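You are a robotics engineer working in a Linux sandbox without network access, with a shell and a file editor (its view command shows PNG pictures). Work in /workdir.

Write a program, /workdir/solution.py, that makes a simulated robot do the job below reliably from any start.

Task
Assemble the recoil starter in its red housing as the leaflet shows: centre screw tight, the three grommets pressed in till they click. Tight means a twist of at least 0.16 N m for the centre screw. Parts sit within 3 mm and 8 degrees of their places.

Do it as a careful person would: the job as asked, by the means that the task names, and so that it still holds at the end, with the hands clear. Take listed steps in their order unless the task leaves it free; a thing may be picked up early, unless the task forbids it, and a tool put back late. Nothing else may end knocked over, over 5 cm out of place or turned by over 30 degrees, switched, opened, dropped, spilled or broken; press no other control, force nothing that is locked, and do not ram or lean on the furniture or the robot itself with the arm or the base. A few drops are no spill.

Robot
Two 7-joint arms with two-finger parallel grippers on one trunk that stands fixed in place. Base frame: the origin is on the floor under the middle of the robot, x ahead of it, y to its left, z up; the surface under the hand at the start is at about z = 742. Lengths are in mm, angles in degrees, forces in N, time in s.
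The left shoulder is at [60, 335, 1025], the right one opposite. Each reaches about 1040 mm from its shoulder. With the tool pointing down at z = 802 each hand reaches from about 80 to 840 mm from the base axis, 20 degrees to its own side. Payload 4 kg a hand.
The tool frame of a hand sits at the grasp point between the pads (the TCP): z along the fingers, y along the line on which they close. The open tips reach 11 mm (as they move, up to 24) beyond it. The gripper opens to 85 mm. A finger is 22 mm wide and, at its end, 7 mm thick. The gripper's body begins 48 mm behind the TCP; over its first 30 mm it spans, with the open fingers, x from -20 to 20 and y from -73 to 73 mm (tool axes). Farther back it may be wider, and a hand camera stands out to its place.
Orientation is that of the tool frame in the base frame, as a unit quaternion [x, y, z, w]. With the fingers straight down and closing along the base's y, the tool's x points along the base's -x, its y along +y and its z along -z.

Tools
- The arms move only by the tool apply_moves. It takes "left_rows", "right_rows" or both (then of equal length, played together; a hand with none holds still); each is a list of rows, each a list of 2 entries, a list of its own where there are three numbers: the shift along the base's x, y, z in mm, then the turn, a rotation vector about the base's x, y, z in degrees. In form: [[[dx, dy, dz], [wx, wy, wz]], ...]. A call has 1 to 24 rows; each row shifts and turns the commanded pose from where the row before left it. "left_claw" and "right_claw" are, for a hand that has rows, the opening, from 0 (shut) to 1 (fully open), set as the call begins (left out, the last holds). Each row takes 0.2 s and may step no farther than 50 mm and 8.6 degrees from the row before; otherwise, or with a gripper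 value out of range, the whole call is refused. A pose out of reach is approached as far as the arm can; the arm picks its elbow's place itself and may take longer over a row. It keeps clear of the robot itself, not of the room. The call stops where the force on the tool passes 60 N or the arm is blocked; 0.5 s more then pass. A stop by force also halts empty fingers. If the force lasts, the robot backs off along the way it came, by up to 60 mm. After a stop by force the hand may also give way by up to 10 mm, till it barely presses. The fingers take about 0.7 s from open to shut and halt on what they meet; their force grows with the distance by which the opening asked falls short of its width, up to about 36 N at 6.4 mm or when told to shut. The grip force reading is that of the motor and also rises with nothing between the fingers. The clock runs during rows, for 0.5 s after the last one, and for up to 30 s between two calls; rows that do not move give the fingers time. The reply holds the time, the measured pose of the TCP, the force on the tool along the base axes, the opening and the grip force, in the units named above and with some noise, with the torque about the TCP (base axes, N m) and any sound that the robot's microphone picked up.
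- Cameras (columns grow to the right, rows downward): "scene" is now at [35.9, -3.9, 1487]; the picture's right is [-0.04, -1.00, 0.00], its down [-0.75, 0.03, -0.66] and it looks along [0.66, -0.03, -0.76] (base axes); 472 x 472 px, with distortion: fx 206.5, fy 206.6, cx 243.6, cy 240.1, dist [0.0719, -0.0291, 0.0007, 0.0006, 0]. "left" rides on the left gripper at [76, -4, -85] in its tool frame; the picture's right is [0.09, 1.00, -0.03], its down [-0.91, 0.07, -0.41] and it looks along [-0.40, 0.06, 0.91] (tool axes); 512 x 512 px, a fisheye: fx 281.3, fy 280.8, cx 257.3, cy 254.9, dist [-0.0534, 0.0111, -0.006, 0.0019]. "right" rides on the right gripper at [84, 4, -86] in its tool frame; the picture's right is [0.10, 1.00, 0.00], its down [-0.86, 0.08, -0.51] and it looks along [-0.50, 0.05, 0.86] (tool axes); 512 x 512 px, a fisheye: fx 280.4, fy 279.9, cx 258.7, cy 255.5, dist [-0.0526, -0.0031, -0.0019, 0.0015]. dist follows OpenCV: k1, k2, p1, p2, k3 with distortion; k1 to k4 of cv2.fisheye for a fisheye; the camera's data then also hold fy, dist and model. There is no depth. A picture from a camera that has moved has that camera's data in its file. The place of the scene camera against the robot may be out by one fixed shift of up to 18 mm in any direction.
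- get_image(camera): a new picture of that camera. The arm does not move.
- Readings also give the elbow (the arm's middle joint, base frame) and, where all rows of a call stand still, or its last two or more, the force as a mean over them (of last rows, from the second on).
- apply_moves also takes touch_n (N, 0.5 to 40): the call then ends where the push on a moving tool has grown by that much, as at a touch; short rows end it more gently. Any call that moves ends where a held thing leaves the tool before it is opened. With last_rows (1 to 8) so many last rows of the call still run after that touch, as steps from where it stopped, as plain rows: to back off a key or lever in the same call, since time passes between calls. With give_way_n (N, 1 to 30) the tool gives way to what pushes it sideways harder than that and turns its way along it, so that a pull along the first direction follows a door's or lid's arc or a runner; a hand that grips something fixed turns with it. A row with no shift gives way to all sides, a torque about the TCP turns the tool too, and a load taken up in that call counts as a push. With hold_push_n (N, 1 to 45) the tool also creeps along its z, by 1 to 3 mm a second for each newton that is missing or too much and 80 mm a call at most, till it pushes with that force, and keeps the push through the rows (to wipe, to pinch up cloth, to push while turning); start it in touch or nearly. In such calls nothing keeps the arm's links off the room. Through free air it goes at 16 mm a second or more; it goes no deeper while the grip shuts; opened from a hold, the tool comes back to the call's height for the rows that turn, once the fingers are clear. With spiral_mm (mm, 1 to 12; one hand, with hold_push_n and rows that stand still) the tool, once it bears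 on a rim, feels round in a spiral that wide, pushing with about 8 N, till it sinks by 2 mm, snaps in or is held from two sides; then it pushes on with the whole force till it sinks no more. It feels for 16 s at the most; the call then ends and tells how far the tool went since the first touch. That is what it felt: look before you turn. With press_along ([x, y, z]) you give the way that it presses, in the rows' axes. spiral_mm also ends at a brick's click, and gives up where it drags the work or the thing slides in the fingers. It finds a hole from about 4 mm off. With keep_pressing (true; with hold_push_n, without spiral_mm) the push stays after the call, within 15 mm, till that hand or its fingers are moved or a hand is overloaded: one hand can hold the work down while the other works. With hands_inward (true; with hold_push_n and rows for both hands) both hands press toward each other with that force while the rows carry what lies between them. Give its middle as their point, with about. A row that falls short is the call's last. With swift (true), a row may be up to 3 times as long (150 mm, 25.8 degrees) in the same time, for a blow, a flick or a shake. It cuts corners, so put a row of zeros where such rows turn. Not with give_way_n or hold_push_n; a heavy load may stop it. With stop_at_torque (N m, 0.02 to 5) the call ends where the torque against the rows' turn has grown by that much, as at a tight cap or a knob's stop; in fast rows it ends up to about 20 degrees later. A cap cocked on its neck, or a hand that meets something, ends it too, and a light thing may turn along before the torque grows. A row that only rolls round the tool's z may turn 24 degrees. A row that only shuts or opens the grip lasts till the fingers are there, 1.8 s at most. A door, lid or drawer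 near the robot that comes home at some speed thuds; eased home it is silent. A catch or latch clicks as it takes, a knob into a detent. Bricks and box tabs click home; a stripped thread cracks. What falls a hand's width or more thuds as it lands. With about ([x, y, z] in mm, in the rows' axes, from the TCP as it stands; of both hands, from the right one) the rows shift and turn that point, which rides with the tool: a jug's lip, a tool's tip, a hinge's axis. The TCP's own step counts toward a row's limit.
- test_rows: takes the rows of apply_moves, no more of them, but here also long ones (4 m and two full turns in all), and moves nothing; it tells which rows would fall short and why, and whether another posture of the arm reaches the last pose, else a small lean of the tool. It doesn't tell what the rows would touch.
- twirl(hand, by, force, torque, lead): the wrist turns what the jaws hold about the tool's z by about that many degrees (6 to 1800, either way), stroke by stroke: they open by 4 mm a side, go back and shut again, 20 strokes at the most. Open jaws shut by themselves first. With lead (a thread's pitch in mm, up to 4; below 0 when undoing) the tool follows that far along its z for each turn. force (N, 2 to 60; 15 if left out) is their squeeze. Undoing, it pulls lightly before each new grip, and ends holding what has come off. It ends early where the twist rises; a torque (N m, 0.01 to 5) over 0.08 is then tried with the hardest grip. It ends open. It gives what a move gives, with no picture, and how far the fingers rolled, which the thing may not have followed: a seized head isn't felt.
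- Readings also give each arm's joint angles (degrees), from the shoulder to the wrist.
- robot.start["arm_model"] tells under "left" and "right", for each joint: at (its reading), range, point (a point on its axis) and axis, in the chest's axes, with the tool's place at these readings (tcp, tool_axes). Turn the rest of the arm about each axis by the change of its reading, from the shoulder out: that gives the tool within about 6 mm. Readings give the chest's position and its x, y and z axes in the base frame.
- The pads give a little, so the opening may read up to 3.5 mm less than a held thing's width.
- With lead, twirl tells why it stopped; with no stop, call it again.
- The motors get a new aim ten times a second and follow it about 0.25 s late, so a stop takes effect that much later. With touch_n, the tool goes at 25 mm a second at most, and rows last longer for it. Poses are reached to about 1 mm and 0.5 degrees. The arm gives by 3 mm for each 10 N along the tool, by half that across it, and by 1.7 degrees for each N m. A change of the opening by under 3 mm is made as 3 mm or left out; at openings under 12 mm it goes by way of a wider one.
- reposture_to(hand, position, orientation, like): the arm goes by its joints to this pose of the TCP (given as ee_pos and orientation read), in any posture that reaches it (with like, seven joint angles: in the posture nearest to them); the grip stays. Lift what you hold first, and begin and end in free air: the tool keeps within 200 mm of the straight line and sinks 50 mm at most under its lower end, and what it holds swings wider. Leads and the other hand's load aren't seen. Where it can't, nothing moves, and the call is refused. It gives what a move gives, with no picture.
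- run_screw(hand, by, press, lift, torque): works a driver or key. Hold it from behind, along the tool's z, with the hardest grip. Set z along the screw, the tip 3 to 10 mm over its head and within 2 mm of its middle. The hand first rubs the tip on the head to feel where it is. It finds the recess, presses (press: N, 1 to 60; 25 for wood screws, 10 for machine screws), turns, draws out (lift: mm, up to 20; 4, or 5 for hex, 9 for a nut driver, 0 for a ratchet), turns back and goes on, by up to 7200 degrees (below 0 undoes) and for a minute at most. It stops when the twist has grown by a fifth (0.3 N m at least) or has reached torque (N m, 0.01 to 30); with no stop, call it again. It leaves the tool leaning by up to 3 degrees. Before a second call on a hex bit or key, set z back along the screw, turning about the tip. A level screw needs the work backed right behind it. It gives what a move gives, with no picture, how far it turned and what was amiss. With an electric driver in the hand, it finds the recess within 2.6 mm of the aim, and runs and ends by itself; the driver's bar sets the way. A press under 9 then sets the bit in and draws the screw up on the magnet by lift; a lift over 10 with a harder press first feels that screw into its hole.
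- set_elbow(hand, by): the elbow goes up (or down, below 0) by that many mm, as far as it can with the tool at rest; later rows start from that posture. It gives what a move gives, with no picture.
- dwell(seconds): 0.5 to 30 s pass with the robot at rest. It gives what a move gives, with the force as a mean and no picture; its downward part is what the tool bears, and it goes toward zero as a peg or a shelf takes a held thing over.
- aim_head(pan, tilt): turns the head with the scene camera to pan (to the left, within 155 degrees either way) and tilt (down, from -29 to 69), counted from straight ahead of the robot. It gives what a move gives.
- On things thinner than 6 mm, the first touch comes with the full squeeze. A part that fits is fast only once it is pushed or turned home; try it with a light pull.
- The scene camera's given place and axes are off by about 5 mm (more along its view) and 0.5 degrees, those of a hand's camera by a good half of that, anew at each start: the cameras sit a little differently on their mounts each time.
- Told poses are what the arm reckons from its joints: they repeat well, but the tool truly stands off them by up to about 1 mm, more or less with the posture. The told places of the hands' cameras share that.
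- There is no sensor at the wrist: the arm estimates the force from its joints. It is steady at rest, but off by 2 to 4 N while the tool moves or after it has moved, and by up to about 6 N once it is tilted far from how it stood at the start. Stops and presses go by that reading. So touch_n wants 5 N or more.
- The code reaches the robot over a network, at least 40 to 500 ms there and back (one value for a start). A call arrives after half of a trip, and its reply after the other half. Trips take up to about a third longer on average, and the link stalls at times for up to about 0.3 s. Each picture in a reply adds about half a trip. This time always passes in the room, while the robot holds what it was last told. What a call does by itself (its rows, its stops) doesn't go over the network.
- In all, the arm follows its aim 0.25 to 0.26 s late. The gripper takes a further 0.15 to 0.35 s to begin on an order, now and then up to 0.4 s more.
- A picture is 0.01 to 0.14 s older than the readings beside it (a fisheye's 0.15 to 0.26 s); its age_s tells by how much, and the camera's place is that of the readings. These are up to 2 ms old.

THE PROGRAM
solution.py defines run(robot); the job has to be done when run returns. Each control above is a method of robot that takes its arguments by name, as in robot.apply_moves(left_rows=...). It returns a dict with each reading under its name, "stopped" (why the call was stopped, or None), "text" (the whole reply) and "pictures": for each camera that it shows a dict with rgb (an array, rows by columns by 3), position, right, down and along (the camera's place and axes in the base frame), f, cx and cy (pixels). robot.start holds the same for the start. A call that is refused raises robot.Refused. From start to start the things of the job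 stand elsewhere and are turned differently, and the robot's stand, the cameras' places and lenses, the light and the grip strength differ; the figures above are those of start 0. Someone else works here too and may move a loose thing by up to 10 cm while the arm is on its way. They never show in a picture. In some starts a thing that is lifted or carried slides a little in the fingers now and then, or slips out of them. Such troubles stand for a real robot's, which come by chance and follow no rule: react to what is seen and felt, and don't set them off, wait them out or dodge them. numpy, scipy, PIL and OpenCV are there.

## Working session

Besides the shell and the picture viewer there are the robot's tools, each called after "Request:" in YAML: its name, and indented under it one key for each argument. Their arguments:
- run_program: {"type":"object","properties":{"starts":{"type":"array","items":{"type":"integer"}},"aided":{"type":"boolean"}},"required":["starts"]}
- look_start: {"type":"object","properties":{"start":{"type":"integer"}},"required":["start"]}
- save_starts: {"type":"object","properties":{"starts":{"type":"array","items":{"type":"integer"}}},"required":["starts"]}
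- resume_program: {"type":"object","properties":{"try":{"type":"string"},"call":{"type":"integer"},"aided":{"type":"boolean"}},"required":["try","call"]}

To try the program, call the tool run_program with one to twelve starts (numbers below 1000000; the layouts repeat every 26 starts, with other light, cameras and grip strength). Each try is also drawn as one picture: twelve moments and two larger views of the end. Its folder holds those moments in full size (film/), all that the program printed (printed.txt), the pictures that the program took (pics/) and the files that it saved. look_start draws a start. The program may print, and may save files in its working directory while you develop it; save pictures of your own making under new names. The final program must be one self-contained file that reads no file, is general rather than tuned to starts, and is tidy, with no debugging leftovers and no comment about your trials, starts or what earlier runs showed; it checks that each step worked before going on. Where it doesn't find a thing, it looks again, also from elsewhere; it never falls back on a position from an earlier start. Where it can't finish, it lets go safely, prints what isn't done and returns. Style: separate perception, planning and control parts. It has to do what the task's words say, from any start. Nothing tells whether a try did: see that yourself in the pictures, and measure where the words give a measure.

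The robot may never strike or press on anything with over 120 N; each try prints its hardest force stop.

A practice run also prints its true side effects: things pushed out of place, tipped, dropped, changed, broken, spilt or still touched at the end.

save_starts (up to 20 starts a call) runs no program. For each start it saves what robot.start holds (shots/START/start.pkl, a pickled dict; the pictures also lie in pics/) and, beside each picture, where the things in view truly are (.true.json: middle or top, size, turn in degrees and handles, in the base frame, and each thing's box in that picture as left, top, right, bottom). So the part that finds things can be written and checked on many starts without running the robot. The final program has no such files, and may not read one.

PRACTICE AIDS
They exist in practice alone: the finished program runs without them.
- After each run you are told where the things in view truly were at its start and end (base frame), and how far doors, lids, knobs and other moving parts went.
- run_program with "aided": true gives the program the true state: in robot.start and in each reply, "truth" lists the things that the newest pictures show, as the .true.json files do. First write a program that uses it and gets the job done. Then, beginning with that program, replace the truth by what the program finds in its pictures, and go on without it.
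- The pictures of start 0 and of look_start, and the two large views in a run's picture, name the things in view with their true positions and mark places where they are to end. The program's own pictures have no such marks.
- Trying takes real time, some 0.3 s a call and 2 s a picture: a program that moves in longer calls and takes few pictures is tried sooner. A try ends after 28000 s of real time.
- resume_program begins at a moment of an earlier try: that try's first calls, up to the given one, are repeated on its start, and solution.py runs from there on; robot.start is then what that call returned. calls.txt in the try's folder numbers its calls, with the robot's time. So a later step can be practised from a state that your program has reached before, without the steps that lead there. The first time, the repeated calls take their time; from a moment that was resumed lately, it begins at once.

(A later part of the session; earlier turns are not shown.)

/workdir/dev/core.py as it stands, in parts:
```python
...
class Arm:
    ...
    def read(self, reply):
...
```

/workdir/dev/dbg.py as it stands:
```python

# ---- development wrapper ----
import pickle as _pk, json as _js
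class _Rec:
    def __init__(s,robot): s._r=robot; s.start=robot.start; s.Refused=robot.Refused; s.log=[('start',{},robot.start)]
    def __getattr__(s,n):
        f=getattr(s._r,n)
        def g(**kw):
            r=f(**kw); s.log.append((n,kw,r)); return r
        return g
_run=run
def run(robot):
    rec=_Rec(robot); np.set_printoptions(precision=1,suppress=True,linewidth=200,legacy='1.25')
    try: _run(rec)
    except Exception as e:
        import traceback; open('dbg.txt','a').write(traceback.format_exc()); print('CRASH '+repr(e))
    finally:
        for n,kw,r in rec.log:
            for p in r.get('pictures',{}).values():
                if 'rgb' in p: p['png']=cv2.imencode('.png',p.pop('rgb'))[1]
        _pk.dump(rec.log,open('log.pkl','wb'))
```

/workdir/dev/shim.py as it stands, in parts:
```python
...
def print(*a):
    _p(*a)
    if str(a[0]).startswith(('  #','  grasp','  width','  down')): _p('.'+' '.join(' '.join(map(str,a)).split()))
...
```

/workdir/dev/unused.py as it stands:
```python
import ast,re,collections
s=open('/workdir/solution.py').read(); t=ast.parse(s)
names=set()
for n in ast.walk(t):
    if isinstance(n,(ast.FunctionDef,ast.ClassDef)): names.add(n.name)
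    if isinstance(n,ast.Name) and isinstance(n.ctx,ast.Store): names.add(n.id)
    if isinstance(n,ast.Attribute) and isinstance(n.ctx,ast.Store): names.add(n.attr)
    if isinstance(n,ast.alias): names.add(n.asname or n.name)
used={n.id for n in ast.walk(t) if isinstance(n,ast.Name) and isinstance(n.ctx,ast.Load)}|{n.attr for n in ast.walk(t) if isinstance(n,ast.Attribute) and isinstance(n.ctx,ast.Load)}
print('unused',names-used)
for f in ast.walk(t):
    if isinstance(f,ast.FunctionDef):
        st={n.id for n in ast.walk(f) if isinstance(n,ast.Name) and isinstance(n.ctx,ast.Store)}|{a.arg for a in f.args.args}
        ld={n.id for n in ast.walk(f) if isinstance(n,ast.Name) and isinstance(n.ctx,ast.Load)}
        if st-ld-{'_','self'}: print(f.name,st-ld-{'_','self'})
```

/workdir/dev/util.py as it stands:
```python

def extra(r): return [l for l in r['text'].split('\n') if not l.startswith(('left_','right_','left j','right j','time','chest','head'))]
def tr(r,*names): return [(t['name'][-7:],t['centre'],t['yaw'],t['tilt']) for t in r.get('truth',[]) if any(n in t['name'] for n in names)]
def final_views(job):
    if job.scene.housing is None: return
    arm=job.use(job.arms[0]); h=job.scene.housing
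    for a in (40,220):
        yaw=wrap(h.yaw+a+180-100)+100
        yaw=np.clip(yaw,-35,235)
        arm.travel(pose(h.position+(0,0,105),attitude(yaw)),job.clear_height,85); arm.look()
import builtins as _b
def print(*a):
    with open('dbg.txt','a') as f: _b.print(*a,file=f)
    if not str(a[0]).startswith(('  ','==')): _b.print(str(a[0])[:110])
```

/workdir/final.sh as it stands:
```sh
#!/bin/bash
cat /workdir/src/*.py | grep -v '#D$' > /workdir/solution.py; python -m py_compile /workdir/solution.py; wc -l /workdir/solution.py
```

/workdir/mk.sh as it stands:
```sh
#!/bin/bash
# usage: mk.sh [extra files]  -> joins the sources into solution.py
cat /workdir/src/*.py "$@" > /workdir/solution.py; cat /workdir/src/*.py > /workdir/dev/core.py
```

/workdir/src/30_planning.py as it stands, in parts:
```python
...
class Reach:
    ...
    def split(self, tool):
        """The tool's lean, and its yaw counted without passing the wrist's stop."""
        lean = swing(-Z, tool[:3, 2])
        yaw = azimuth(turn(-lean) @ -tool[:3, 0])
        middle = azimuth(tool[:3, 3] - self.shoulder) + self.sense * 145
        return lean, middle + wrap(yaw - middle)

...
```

```bash
cd /workdir && ./final.sh && python dev/unused.py; awk 'length>120' solution.py; ./mk.sh dev/util.py dev/dbg.py
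```

```text
2472 /workdir/solution.py
unused {'_'}
girth {'height'}
outline {'eye'}
sees {'others'}
tools {'pinch'}
```

Request:
run_program:
  starts: [143,144,146,141]

```text
start 143: the simulator could not run this start; take another

start 144: the simulator could not run this start; take another

start 146: the simulator could not run this start; take another

start 141: the simulator could not run this start; take another
```

```bash
cd /workdir; df -h /workdir /tmp | cat; free -m; du -sh runs shots /tmp 2>/dev/null; ls runs | tail -5; ls runs/056* 2>/dev/null | head; ps aux --sort=-%mem | head -5 | cut -c1-150
```

```text
Filesystem      Size  Used Avail Use% Mounted on
/dev/vda        252G   13G   69G  16% /
/dev/vda        252G   13G   69G  16% /
               total        used        free      shared  buff/cache   available
Mem:            3984         378        3354          13         512        3605
Swap:              0           0           0
11G	runs
118M	shots
9.0M	/tmp
055_start3
056_start141
056_start143
056_start144
056_start146
runs/056_start141:
dbg.txt
pics
printed.txt
solution.py

runs/056_start143:
dbg.txt
pics
printed.txt
USER       PID %CPU %MEM    VSZ   RSS TTY      STAT START   TIME COMMAND
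root         1  0.3  0.3  68376 15436 ?        S<Ll Jan04   6:52 /process_api --firecracker-init --addr 0.0.0.0:2024 --max-ws-buffer-size 32768 --bloc
agent      450  0.0  0.1   6256  5312 ?        Ss   Jan04   0:01 bash /dev/fd/3
agent    15470  0.0  0.1   7112  4232 ?        R    17:35   0:00 ps aux --sort=-%mem
```

```bash
cd /workdir; for s in 143 144 146 141; do echo "## $s"; ls -la --time-style=full-iso runs/056_start$s | cut -c24-; ls runs/056_start$s/pics | wc -l; tail -n 4 runs/056_start$s/dbg.txt | cut -c1-150; cat runs/056_start$s/printed.txt | head -5; done
```

```text
## 143

ent   4096 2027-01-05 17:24:17.893371280 +0000 .
ent   4096 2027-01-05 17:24:17.105371242 +0000 ..
ent  20480 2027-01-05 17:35:27.832804880 +0000 .link
ent   5261 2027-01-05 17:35:06.926937948 +0000 dbg.txt
ent   4096 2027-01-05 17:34:43.797005262 +0000 pics
ent      0 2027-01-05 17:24:17.569371264 +0000 printed.txt
ent 123919 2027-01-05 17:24:17.111047318 +0000 solution.py
150
  housing [-1.2 -0.5 -0. ] -0.2 0.84
  stroke 4.8 10.0 7
  housing [ 0.3  0.4 -0. ] -0.1 0.85
  stroke 4.2 10.0 7
## 144

ent   4096 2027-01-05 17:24:17.585371265 +0000 .
ent   4096 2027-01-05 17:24:17.105371242 +0000 ..
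ent  20480 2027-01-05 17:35:31.214342979 +0000 .link
ent   5731 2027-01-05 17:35:31.209403468 +0000 dbg.txt
ent   4096 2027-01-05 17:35:30.777551038 +0000 pics
ent      0 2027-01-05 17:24:17.221371247 +0000 printed.txt
ent 123919 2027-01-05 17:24:16.767218976 +0000 solution.py
156
  insert [-0.3  0.6 -0.1] 8 call 323
  housing [ 0.5  0.1 -0.2] -0.1 0.78
  sits [ 0.3  1.  -1.6] 1.7 0 0.72 
== run the screw down 328
## 146

ent   4096 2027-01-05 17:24:13.193371055 +0000 .
ent   4096 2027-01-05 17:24:17.105371242 +0000 ..
ent  20480 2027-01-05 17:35:29.401403382 +0000 .link
ent   5199 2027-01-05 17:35:04.275160937 +0000 dbg.txt
ent   4096 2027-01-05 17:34:36.527788650 +0000 pics
ent      0 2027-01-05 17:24:12.751205892 +0000 printed.txt
ent 123919 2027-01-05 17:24:12.279684649 +0000 solution.py
150
  housing [2.1 1.6 0.1] -0.9 0.82
  stroke 6.1 9.9 8
  housing [1.  0.2 0. ] -0.2 0.84
  stroke 5.5 9.9 7
## 141

ent   4096 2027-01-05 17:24:16.101371194 +0000 .
ent   4096 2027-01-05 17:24:17.105371242 +0000 ..
ent  20480 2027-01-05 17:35:21.056470673 +0000 .link
ent   6071 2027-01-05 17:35:08.217796952 +0000 dbg.txt
ent  12288 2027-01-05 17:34:40.413806561 +0000 pics
ent     81 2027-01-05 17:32:31.753394889 +0000 printed.txt
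ent 123919 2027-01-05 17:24:15.282103233 +0000 solution.py
180
  sits [-0.   0.1 -0.5] 0.5 0 0.72 
== run the screw down 354
  housing [ 0.3  0.1 -0.1] 0.0 0.85
  stroke 6.5 10.4 9
Trying to fit the friction plate: the friction plate slipped out of the fingers.
```

Request:
run_program:
  starts: [169,170,172,167,162,164]

```text
start 169: the program ran to its end; ended at 1686 s after 880 calls; force stops 0; side effects: none; picture: runs/057_start169/film.png
truly, at the start (base frame, mm): red starter housing middle [595.0, 26.0, 762.0], turned -60.0 degrees; spring cassette middle [496.0, 269.0, 746.0], turned -68.0 degrees; starter shim middle [597.0, -112.0, 759.0], turned -106.0 degrees; white rope pulley middle [607.0, 137.0, 753.0], turned -75.0 degrees; black pawl middle [670.0, -115.0, 754.0], turned -13.0 degrees; black pawl middle [629.0, -117.0, 754.0], turned 6.0 degrees; friction spring middle [610.0, -169.0, 754.0], turned -87.0 degrees; gold friction plate middle [464.0, 109.0, 745.0], turned -109.0 degrees; centre screw middle [651.0, -154.0, 758.0], turned -92.0 degrees; rubber grommet middle [512.0, -110.0, 758.0], turned -99.0 degrees; rubber grommet middle [543.0, -139.0, 758.0], turned -79.0 degrees; rubber grommet middle [528.0, -175.0, 759.0], turned -91.0 degrees; orange ring nut middle [501.0, -369.0, 752.0], turned -127.0 degrees; cross screwdriver middle [713.0, 81.0, 755.0], turned -97.0 degrees; scrap tray middle [677.0, 393.0, 755.0], turned -103.0 degrees; new filter middle [487.0, 514.0, 766.0], turned -52.0 degrees
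truly, at the end (base frame, mm): red starter housing middle [607.0, 42.0, 762.0], turned -90.0 degrees; white rope pulley middle [600.0, 42.0, 769.0], turned -85.0 degrees; black pawl middle [593.0, 60.0, 778.0], turned 93.0 degrees; black pawl middle [607.0, 24.0, 778.0], turned -86.0 degrees; gold friction plate middle [600.0, 42.0, 786.0], turned 154.0 degrees; centre screw middle [600.0, 42.0, 780.0], turned 75.0 degrees; rubber grommet middle [571.0, -8.0, 767.0], turned -110.0 degrees; rubber grommet middle [658.0, 43.0, 767.0], turned -69.0 degrees; rubber grommet middle [571.0, 92.0, 767.0], turned -72.0 degrees; orange ring nut middle [501.0, -369.0, 752.0], turned -127.0 degrees; new filter middle [487.0, 514.0, 766.0], turned -52.0 degrees; iron impeller middle [526.0, -460.0, 754.0], turned -67.0 degrees; cream diffuser middle [512.0, -572.0, 767.0], turned -94.0 degrees; red neck ring middle [612.0, -445.0, 744.0]; scrap tray middle [677.0, 393.0, 755.0], turned -103.0 degrees; grey hose tail middle [711.0, -457.0, 764.0], turned -111.0 degrees
Trying to fit the pawl: the pawl slipped out of the fingers.
Trying to fit the friction spring: the fingers missed the friction spring.
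Trying to fit the friction plate: the friction plate slipped out of the fingers.
The starter is assembled.

start 170: the program ran to its end; ended at 1786 s after 908 calls; force stops 0; side effects: none; picture: runs/057_start170/film.png
truly, at the start (base frame, mm): red starter housing middle [638.0, 8.0, 759.0], turned -73.0 degrees; spring cassette middle [501.0, 140.0, 741.0], turned -67.0 degrees; starter shim middle [608.0, -135.0, 752.0], turned -92.0 degrees; white rope pulley middle [694.0, 193.0, 749.0], turned -112.0 degrees; black pawl middle [691.0, -111.0, 750.0], turned -4.0 degrees; black pawl middle [645.0, -100.0, 750.0], turned -8.0 degrees; friction spring middle [608.0, -182.0, 750.0], turned -109.0 degrees; gold friction plate middle [580.0, 233.0, 740.0], turned -110.0 degrees; centre screw middle [687.0, -183.0, 758.0], turned -91.0 degrees; rubber grommet middle [536.0, -106.0, 755.0], turned -91.0 degrees; rubber grommet middle [515.0, -140.0, 754.0], turned -100.0 degrees; rubber grommet middle [515.0, -188.0, 754.0], turned -95.0 degrees; orange ring nut middle [529.0, -408.0, 746.0], turned -104.0 degrees; new filter middle [540.0, 465.0, 762.0], turned -77.0 degrees; red neck ring middle [621.0, -443.0, 739.0]; scrap tray middle [670.0, 389.0, 750.0], turned -117.0 degrees
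truly, at the end (base frame, mm): red starter housing middle [650.0, 23.0, 759.0], turned -112.0 degrees; white rope pulley middle [643.0, 26.0, 766.0], turned -109.0 degrees; black pawl middle [642.0, 4.0, 776.0], turned -110.0 degrees; gold friction plate middle [643.0, 26.0, 785.0], turned 177.0 degrees; centre screw middle [643.0, 26.0, 778.0], turned 167.0 degrees; rubber grommet middle [635.0, 88.0, 764.0], turned -81.0 degrees; rubber grommet middle [593.0, -13.0, 764.0], turned -115.0 degrees; rubber grommet middle [702.0, 2.0, 764.0], turned -111.0 degrees; orange ring nut middle [529.0, -408.0, 746.0], turned -104.0 degrees; new filter middle [540.0, 465.0, 762.0], turned -77.0 degrees; iron impeller middle [483.0, -534.0, 749.0], turned -109.0 degrees; red neck ring middle [621.0, -443.0, 739.0]; scrap tray middle [670.0, 389.0, 750.0], turned -117.0 degrees; cream diffuser middle [522.0, -645.0, 761.0], turned -129.0 degrees; grey hose tail middle [732.0, -418.0, 758.0], turned -122.0 degrees; blue pump casing middle [681.0, -621.0, 770.0], turned -112.0 degrees
Trying to fit the shim: the shim slipped out of the fingers.
Trying to fit the pawl: the fingers missed the pawl.
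Trying to run the screw down: the housing has moved.
The starter is assembled.

start 172: the program ran to its end; ended at 1349 s after 777 calls; force stops 0; side effects: none; picture: runs/057_start172/film.png
truly, at the start (base frame, mm): red starter housing middle [567.0, 96.0, 768.0], turned -97.0 degrees; spring cassette middle [493.0, 189.0, 751.0], turned -50.0 degrees; starter shim middle [611.0, -34.0, 764.0], turned -73.0 degrees; white rope pulley middle [622.0, 251.0, 758.0], turned -84.0 degrees; black pawl middle [693.0, -38.0, 759.0], turned 18.0 degrees; black pawl middle [661.0, -27.0, 759.0], turned 0.0 degrees; friction spring middle [658.0, -78.0, 759.0], turned -95.0 degrees; gold friction plate middle [458.0, 327.0, 750.0], turned -104.0 degrees; centre screw middle [671.0, -115.0, 763.0], turned -84.0 degrees; rubber grommet middle [542.0, -42.0, 764.0], turned -85.0 degrees; rubber grommet middle [516.0, -79.0, 763.0], turned -104.0 degrees; rubber grommet middle [536.0, -132.0, 764.0], turned -80.0 degrees; orange ring nut middle [579.0, -299.0, 756.0], turned -76.0 degrees; grey hose tail middle [681.0, -324.0, 767.0], turned -55.0 degrees; iron impeller middle [564.0, -383.0, 759.0], turned -80.0 degrees; red neck ring middle [645.0, -383.0, 749.0]
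truly, at the end (base frame, mm): red starter housing middle [572.0, 107.0, 768.0], turned -115.0 degrees; white rope pulley middle [565.0, 110.0, 774.0], turned -126.0 degrees; black pawl middle [559.0, 92.0, 784.0], turned -124.0 degrees; gold friction plate middle [565.0, 110.0, 793.0], turned 92.0 degrees; centre screw middle [566.0, 110.0, 786.0], turned 17.0 degrees; rubber grommet middle [517.0, 76.0, 773.0], turned -60.0 degrees; rubber grommet middle [620.0, 85.0, 773.0], turned -110.0 degrees; rubber grommet middle [560.0, 170.0, 773.0], turned 68.0 degrees; iron impeller middle [564.0, -383.0, 759.0], turned -80.0 degrees; new filter middle [457.0, 574.0, 773.0], turned -78.0 degrees; orange ring nut middle [579.0, -299.0, 756.0], turned -76.0 degrees; scrap tray middle [609.0, 505.0, 760.0], turned -94.0 degrees; red neck ring middle [645.0, -383.0, 749.0]; grey hose tail middle [681.0, -324.0, 767.0], turned -55.0 degrees; cream diffuser middle [607.0, -578.0, 770.0], turned -83.0 degrees; blue pump casing middle [737.0, -495.0, 779.0], turned -85.0 degrees
The starter is assembled.

start 167: the program ran to its end; ended at 1486 s after 803 calls; force stops 0; side effects: none; picture: runs/057_start167/film.png
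truly, at the start (base frame, mm): red starter housing middle [607.0, 2.0, 766.0], turned -87.0 degrees; spring cassette middle [539.0, 158.0, 748.0], turned -65.0 degrees; starter shim middle [619.0, -122.0, 760.0], turned -88.0 degrees; white rope pulley middle [709.0, 184.0, 756.0], turned -126.0 degrees; black pawl middle [674.0, -90.0, 757.0], turned 16.0 degrees; black pawl middle [649.0, -94.0, 757.0], turned -3.0 degrees; friction spring middle [668.0, -151.0, 757.0], turned -104.0 degrees; gold friction plate middle [582.0, 299.0, 747.0], turned -75.0 degrees; centre screw middle [683.0, -157.0, 761.0], turned -92.0 degrees; rubber grommet middle [526.0, -103.0, 761.0], turned -87.0 degrees; rubber grommet middle [565.0, -132.0, 762.0], turned -74.0 degrees; rubber grommet middle [534.0, -189.0, 762.0], turned -93.0 degrees; new filter middle [551.0, 433.0, 768.0], turned -89.0 degrees; orange ring nut middle [579.0, -362.0, 753.0], turned -48.0 degrees; scrap tray middle [729.0, 430.0, 758.0], turned -103.0 degrees; iron impeller middle [487.0, -464.0, 756.0], turned -39.0 degrees
truly, at the end (base frame, mm): red starter housing middle [620.0, 18.0, 766.0], turned -111.0 degrees; white rope pulley middle [613.0, 20.0, 773.0], turned -111.0 degrees; black pawl middle [614.0, 41.0, 783.0], turned 70.0 degrees; black pawl middle [612.0, 0.0, 783.0], turned -111.0 degrees; gold friction plate middle [613.0, 21.0, 792.0], turned -158.0 degrees; centre screw middle [613.0, 21.0, 785.0], turned -93.0 degrees; rubber grommet middle [672.0, -2.0, 771.0], turned -97.0 degrees; rubber grommet middle [564.0, -19.0, 771.0], turned -65.0 degrees; rubber grommet middle [603.0, 83.0, 771.0], turned -153.0 degrees; new filter middle [551.0, 433.0, 768.0], turned -89.0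 degrees; iron impeller middle [487.0, -464.0, 756.0], turned -39.0 degrees; orange ring nut middle [579.0, -362.0, 753.0], turned -48.0 degrees; cream diffuser middle [502.0, -589.0, 767.0], turned -69.0 degrees; red neck ring middle [624.0, -477.0, 746.0]; scrap tray middle [729.0, 430.0, 758.0], turned -103.0 degrees; blue pump casing middle [700.0, -572.0, 776.0], turned -91.0 degrees
The starter is assembled.

start 162: the program ran to its end; ended at 1471 s after 805 calls; force stops 0; side effects: none; picture: runs/057_start162/film.png
truly, at the start (base frame, mm): red starter housing middle [601.0, 63.0, 756.0], turned -77.0 degrees; spring cassette middle [470.0, 108.0, 739.0], turned -90.0 degrees; starter shim middle [582.0, -92.0, 749.0], turned -78.0 degrees; white rope pulley middle [607.0, 254.0, 746.0], turned -100.0 degrees; black pawl middle [628.0, -113.0, 747.0], turned -1.0 degrees; black pawl middle [624.0, -64.0, 747.0], turned 15.0 degrees; friction spring middle [589.0, -131.0, 747.0], turned -106.0 degrees; gold friction plate middle [482.0, 261.0, 738.0], turned -112.0 degrees; centre screw middle [667.0, -143.0, 755.0], turned -90.0 degrees; rubber grommet middle [507.0, -62.0, 751.0], turned -103.0 degrees; rubber grommet middle [524.0, -109.0, 752.0], turned -90.0 degrees; rubber grommet middle [499.0, -143.0, 751.0], turned -89.0 degrees; new filter middle [488.0, 528.0, 758.0], turned -90.0 degrees; cross screwdriver middle [692.0, 105.0, 749.0], turned -62.0 degrees; orange ring nut middle [594.0, -364.0, 745.0], turned -46.0 degrees; scrap tray middle [710.0, 428.0, 749.0], turned -116.0 degrees
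truly, at the end (base frame, mm): red starter housing middle [572.0, 112.0, 756.0], turned -92.0 degrees; white rope pulley middle [565.0, 111.0, 762.0], turned -92.0 degrees; black pawl middle [560.0, 131.0, 771.0], turned 83.0 degrees; black pawl middle [570.0, 92.0, 771.0], turned -94.0 degrees; gold friction plate middle [565.0, 112.0, 780.0], turned -176.0 degrees; centre screw middle [565.0, 112.0, 774.0], turned 159.0 degrees; rubber grommet middle [538.0, 164.0, 761.0], turned -116.0 degrees; rubber grommet middle [533.0, 62.0, 761.0], turned -104.0 degrees; rubber grommet middle [624.0, 109.0, 761.0], turned -91.0 degrees; iron impeller middle [488.0, -472.0, 747.0], turned -40.0 degrees; new filter middle [488.0, 528.0, 758.0], turned -90.0 degrees; red neck ring middle [563.0, -439.0, 737.0]; orange ring nut middle [594.0, -364.0, 745.0], turned -46.0 degrees; cream diffuser middle [482.0, -573.0, 759.0], turned -49.0 degrees; scrap tray middle [710.0, 428.0, 749.0], turned -116.0 degrees; blue pump casing middle [681.0, -567.0, 768.0], turned -91.0 degrees
Trying to fit the friction spring: the friction spring slipped out of the fingers.
The starter is assembled.

start 164: the program ran to its end; ended at 1979 s after 926 calls; force stops 0; side effects: none; picture: runs/057_start164/film.png
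truly, at the start (base frame, mm): red starter housing middle [562.0, 25.0, 753.0], turned -91.0 degrees; spring cassette middle [480.0, 181.0, 736.0], turned -66.0 degrees; starter shim middle [580.0, -123.0, 745.0], turned -87.0 degrees; white rope pulley middle [641.0, 181.0, 743.0], turned -92.0 degrees; black pawl middle [685.0, -107.0, 744.0], turned -2.0 degrees; black pawl middle [629.0, -127.0, 744.0], turned 9.0 degrees; friction spring middle [612.0, -187.0, 744.0], turned -91.0 degrees; gold friction plate middle [488.0, 260.0, 735.0], turned -100.0 degrees; centre screw middle [646.0, -179.0, 748.0], turned -91.0 degrees; rubber grommet middle [524.0, -106.0, 749.0], turned -91.0 degrees; rubber grommet middle [504.0, -135.0, 748.0], turned -103.0 degrees; rubber grommet middle [501.0, -182.0, 748.0], turned -97.0 degrees; orange ring nut middle [551.0, -355.0, 742.0], turned -84.0 degrees; red neck ring middle [611.0, -445.0, 734.0]; iron impeller middle [463.0, -471.0, 744.0], turned -39.0 degrees; grey hose tail middle [730.0, -451.0, 753.0], turned -41.0 degrees
truly, at the end (base frame, mm): red starter housing middle [568.0, 34.0, 753.0], turned -114.0 degrees; white rope pulley middle [561.0, 36.0, 759.0], turned -112.0 degrees; black pawl middle [563.0, 57.0, 769.0], turned 66.0 degrees; black pawl middle [560.0, 17.0, 769.0], turned -109.0 degrees; gold friction plate middle [561.0, 37.0, 778.0], turned 167.0 degrees; centre screw middle [562.0, 37.0, 771.0], turned -29.0 degrees; rubber grommet middle [513.0, 1.0, 758.0], turned -75.0 degrees; rubber grommet middle [555.0, 96.0, 758.0], turned -97.0 degrees; rubber grommet middle [616.0, 12.0, 758.0], turned -103.0 degrees; iron impeller middle [463.0, -471.0, 744.0], turned -39.0 degrees;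 new filter middle [499.0, 514.0, 755.0], turned -124.0 degrees; orange ring nut middle [551.0, -355.0, 742.0], turned -84.0 degrees; red neck ring middle [611.0, -445.0, 734.0]; cream diffuser middle [486.0, -626.0, 756.0], turned -117.0 degrees; scrap tray middle [697.0, 428.0, 745.0], turned -111.0 degrees; grey hose tail middle [730.0, -451.0, 753.0], turned -41.0 degrees
Trying to fit the friction spring: the friction spring was not found.
The starter is assembled.
```

```bash
cd /workdir; cat > /tmp/hs.py <<'EOF'
import re,sys,numpy as np
for run in sys.argv[1:]:
    txt=open(f'/workdir/runs/{run}/dbg.txt').read(); out=[]
    for sec in txt.split('== ')[1:]:
        name=sec.split('\n')[0]; H=[list(map(float,m[0].split()))+[float(m[1]),float(m[2])] for m in re.findall(r'\n  housing \[(.*?)\] (\S+) (\S+)',sec)]
        if not H: continue
        H=np.array(H); ok=H[H[:,4]>=.45]; s=ok.sum(0)
        if abs(s[:2]).max()>4 or abs(s[3])>3 or H[:,4].min()<.62 or abs(ok[:,2]).max()>2: out.append(f'{name[-22:]}: d({s[0]:.0f},{s[1]:.0f}) y{s[3]:.0f} z{abs(ok[:,2]).max():.1f} s{H[:,4].min()}')
    print(run,' | '.join(out), 'room' if 'make room' in txt else '')
EOF
python /tmp/hs.py $(cd runs; ls -d 057*); sed -n '/== run the screw/,/== put the screwdriver/p' runs/057_start170/dbg.txt | tr -s ' ' | sed 's/ housing/h/' | tr '\n' ';' | cut -c1-4000
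```

```text
057_start162 the spring cassette 22: d(0,-0) y-0 z0.1 s0.04 | fit the rope pulley 91: d(1,1) y-0 z0.4 s0.57 | run the screw down 333: d(8,9) y-1 z0.1 s0.69 | tighten the screw 557: d(1,-1) y-15 z0.4 s0.81 | fit grommet 1 619: d(0,0) y0 z0.7 s0.24 
057_start164 fit the rope pulley 85: d(1,-0) y-0 z0.4 s0.58 | run the screw down 426: d(12,11) y-8 z0.2 s0.74 | tighten the screw 651: d(-0,-1) y-15 z0.6 s0.81 | fit grommet 1 729: d(0,0) y1 z0.2 s0.32 
057_start167 it the rope pulley 118: d(1,0) y0 z0.1 s0.58 | run the screw down 359: d(12,11) y-6 z0.1 s0.7 | tighten the screw 544: d(1,3) y-16 z0.2 s0.76 | fit grommet 1 623: d(-4,4) y-1 z0.7 s0.75 
057_start169 fit the rope pulley 78: d(1,1) y-0 z0.5 s0.57 | run the screw down 363: d(9,15) y-15 z0.1 s0.75 | tighten the screw 614: d(4,2) y-14 z1.0 s0.75 
057_start170 it the rope pulley 137: d(0,1) y0 z0.3 s0.58 | run the screw down 428: d(14,16) y-12 z0.0 s0.43 | run the screw down 633: d(-2,3) y-12 z0.0 s0.82 | tighten the screw 652: d(0,-1) y-14 z0.4 s0.79 | fit grommet 1 726: d(-5,1) y0 z0.9 s0.73 
057_start172 fit the rope pulley 96: d(0,1) y-0 z0.5 s0.56 | run the screw down 290: d(10,8) y-4 z0.1 s0.79 | tighten the screw 518: d(-1,0) y-12 z0.3 s0.74 | fit grommet 1 587: d(-5,5) y-1 z0.5 s0.64 
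== run the screw down 428;h [ 0.2 -0. -0. ] -0.0 0.86; stroke 7.7 10.7 6;h [ 1.3 1.9 -0. ] -0.7 0.87; stroke 6.8 10.7 8;h [1.4 1. 0. ] -0.3 0.85; stroke 6.6 10.5 7;h [ 1.9 2.3 -0. ] -1.2 0.84; stroke 6.0 10.7 8;h [ 0.8 1.4 -0. ] -0.2 0.86; stroke 5.4 10.7 7;h [1.3 1. 0. ] -0.5 0.85; stroke 4.9 10.7 7;h [0.4 0.3 0. ] -0.1 0.85; stroke 4.1 10.7 4;h [1.8 1.8 0. ] -1.5 0.86; stroke 3.6 10.5 6;h [1.6 2.1 0. ] -0.7 0.85; stroke 3.3 10.7 7;h [1.6 0.5 0. ] -0.3 0.84; stroke 2.5 10.7 6;h [2.1 1.3 0. ] -0.9 0.84; stroke 1.8 10.7 7;h [ 0.5 0.1 -0. ] -0.1 0.81;h [-0.2 -0.3 -0. ] -0.0 0.8;h [-0.2 -0.1 0. ] 0.1 0.78;h [-0.3 0.1 -0. ] -0.0 0.83;h [-0.1 0.3 -0. ] -0.1 0.85;h [-0.1 0.2 -0. ] -0.0 0.7;h [ 0.7 0.2 -0. ] 0.1 0.84; stroke 1.3 10.7 7;h [1.2 0. 0. ] -0.3 0.83;h [-1.6 1.1 0. ] -3.0 0.82;h [-0. 1.2 -0. ] -2.1 0.74;h [ 1.5 -0.9 0. ] -4.7 0.43;Trying to run the screw down: theh has moved.;== run the screw down 633;h [ 0.5 2.6 -0. ] -8.5 0.82; stroke 1.4 10.7 8;h [ 0.4 0.3 -0. ] -0.0 0.82;h [-1.5 1.2 0. ] -7.2 0.82;h [-1.4 -0.6 0. ] 3.7 0.82; turned back -3.7338973300532388 2.5;== tighten the screw 652; driver fits 0.67 0.67 0.4; see driver [746.2 -80.7 739.1] 86 91 0.67; see driver [746.3 -80.4 739. ] 86 91 0.77; driver grip [-48.5 -6.4 0. ] 86.93854461343854 65 1.043 160; down False [0.2 0.1 0.5]; shut at [0.2 0.1 0.5] 3; width 1.0; load [-0.3 -0. 0.2] [-0. -0.1 0. ] 0.59 34.9;h [ 0.2 2. -0.4] -0.0 0.83; tip True [ 0.2 -0. -1.2] 60 -50 call 683;h [ 0.7 -0.1 0.1] -0.0 0.83; drive [ 1.9 1. -0.3] 22 [];h [ 0.2 -0.1 0.1] 0.0 0.84; drive [ 2.7 0.8 -0.4] 20 [];h [0.2 0.1 0. ] 0.1 0.83; drive [ 3.4 0.3 -0.3] 24 [];h [ 0. -0.5 0. ] -0.0 0.81; drive [ 2.9 -0.2 -0.3] 20 [];h [-0.1 0. 0. ] -0.0 0.84; drive [ 3.2 -0.5 -0.3] 23 [];h [-0.2 -0. 0. ] -0.0 0.82; drive [ 2.7 -1.2 -0.4] 22 [];h [-0.2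 -0.5 0. ] -0.0 0.81; drive [ 0.6 -1.2 -1. ] 20 [];h [-0.3 0.1 -0. ] 0.1 0.79; drive [ 0.1 -1.7 -1.9] 21 [];h [-0.1 0. -0. ] -0.1 0.79; drive [-0.2 -1.6 -2. ] 22 [];h [ 0.1 -0.2 -0.1] -1.0 0.8; drive [-0.7 -1.6 -2.2] 21 [];h [-0.3 -1.2 -0.1] -6.2 0.82; drive [-1. -2.3 -2.1] 23 [];h [ 0. -0.5 -0.1] -7.1 0.81; drive [-0.7 -2.7 -2.5] 24 [];== put the screwdriver back 715;
```

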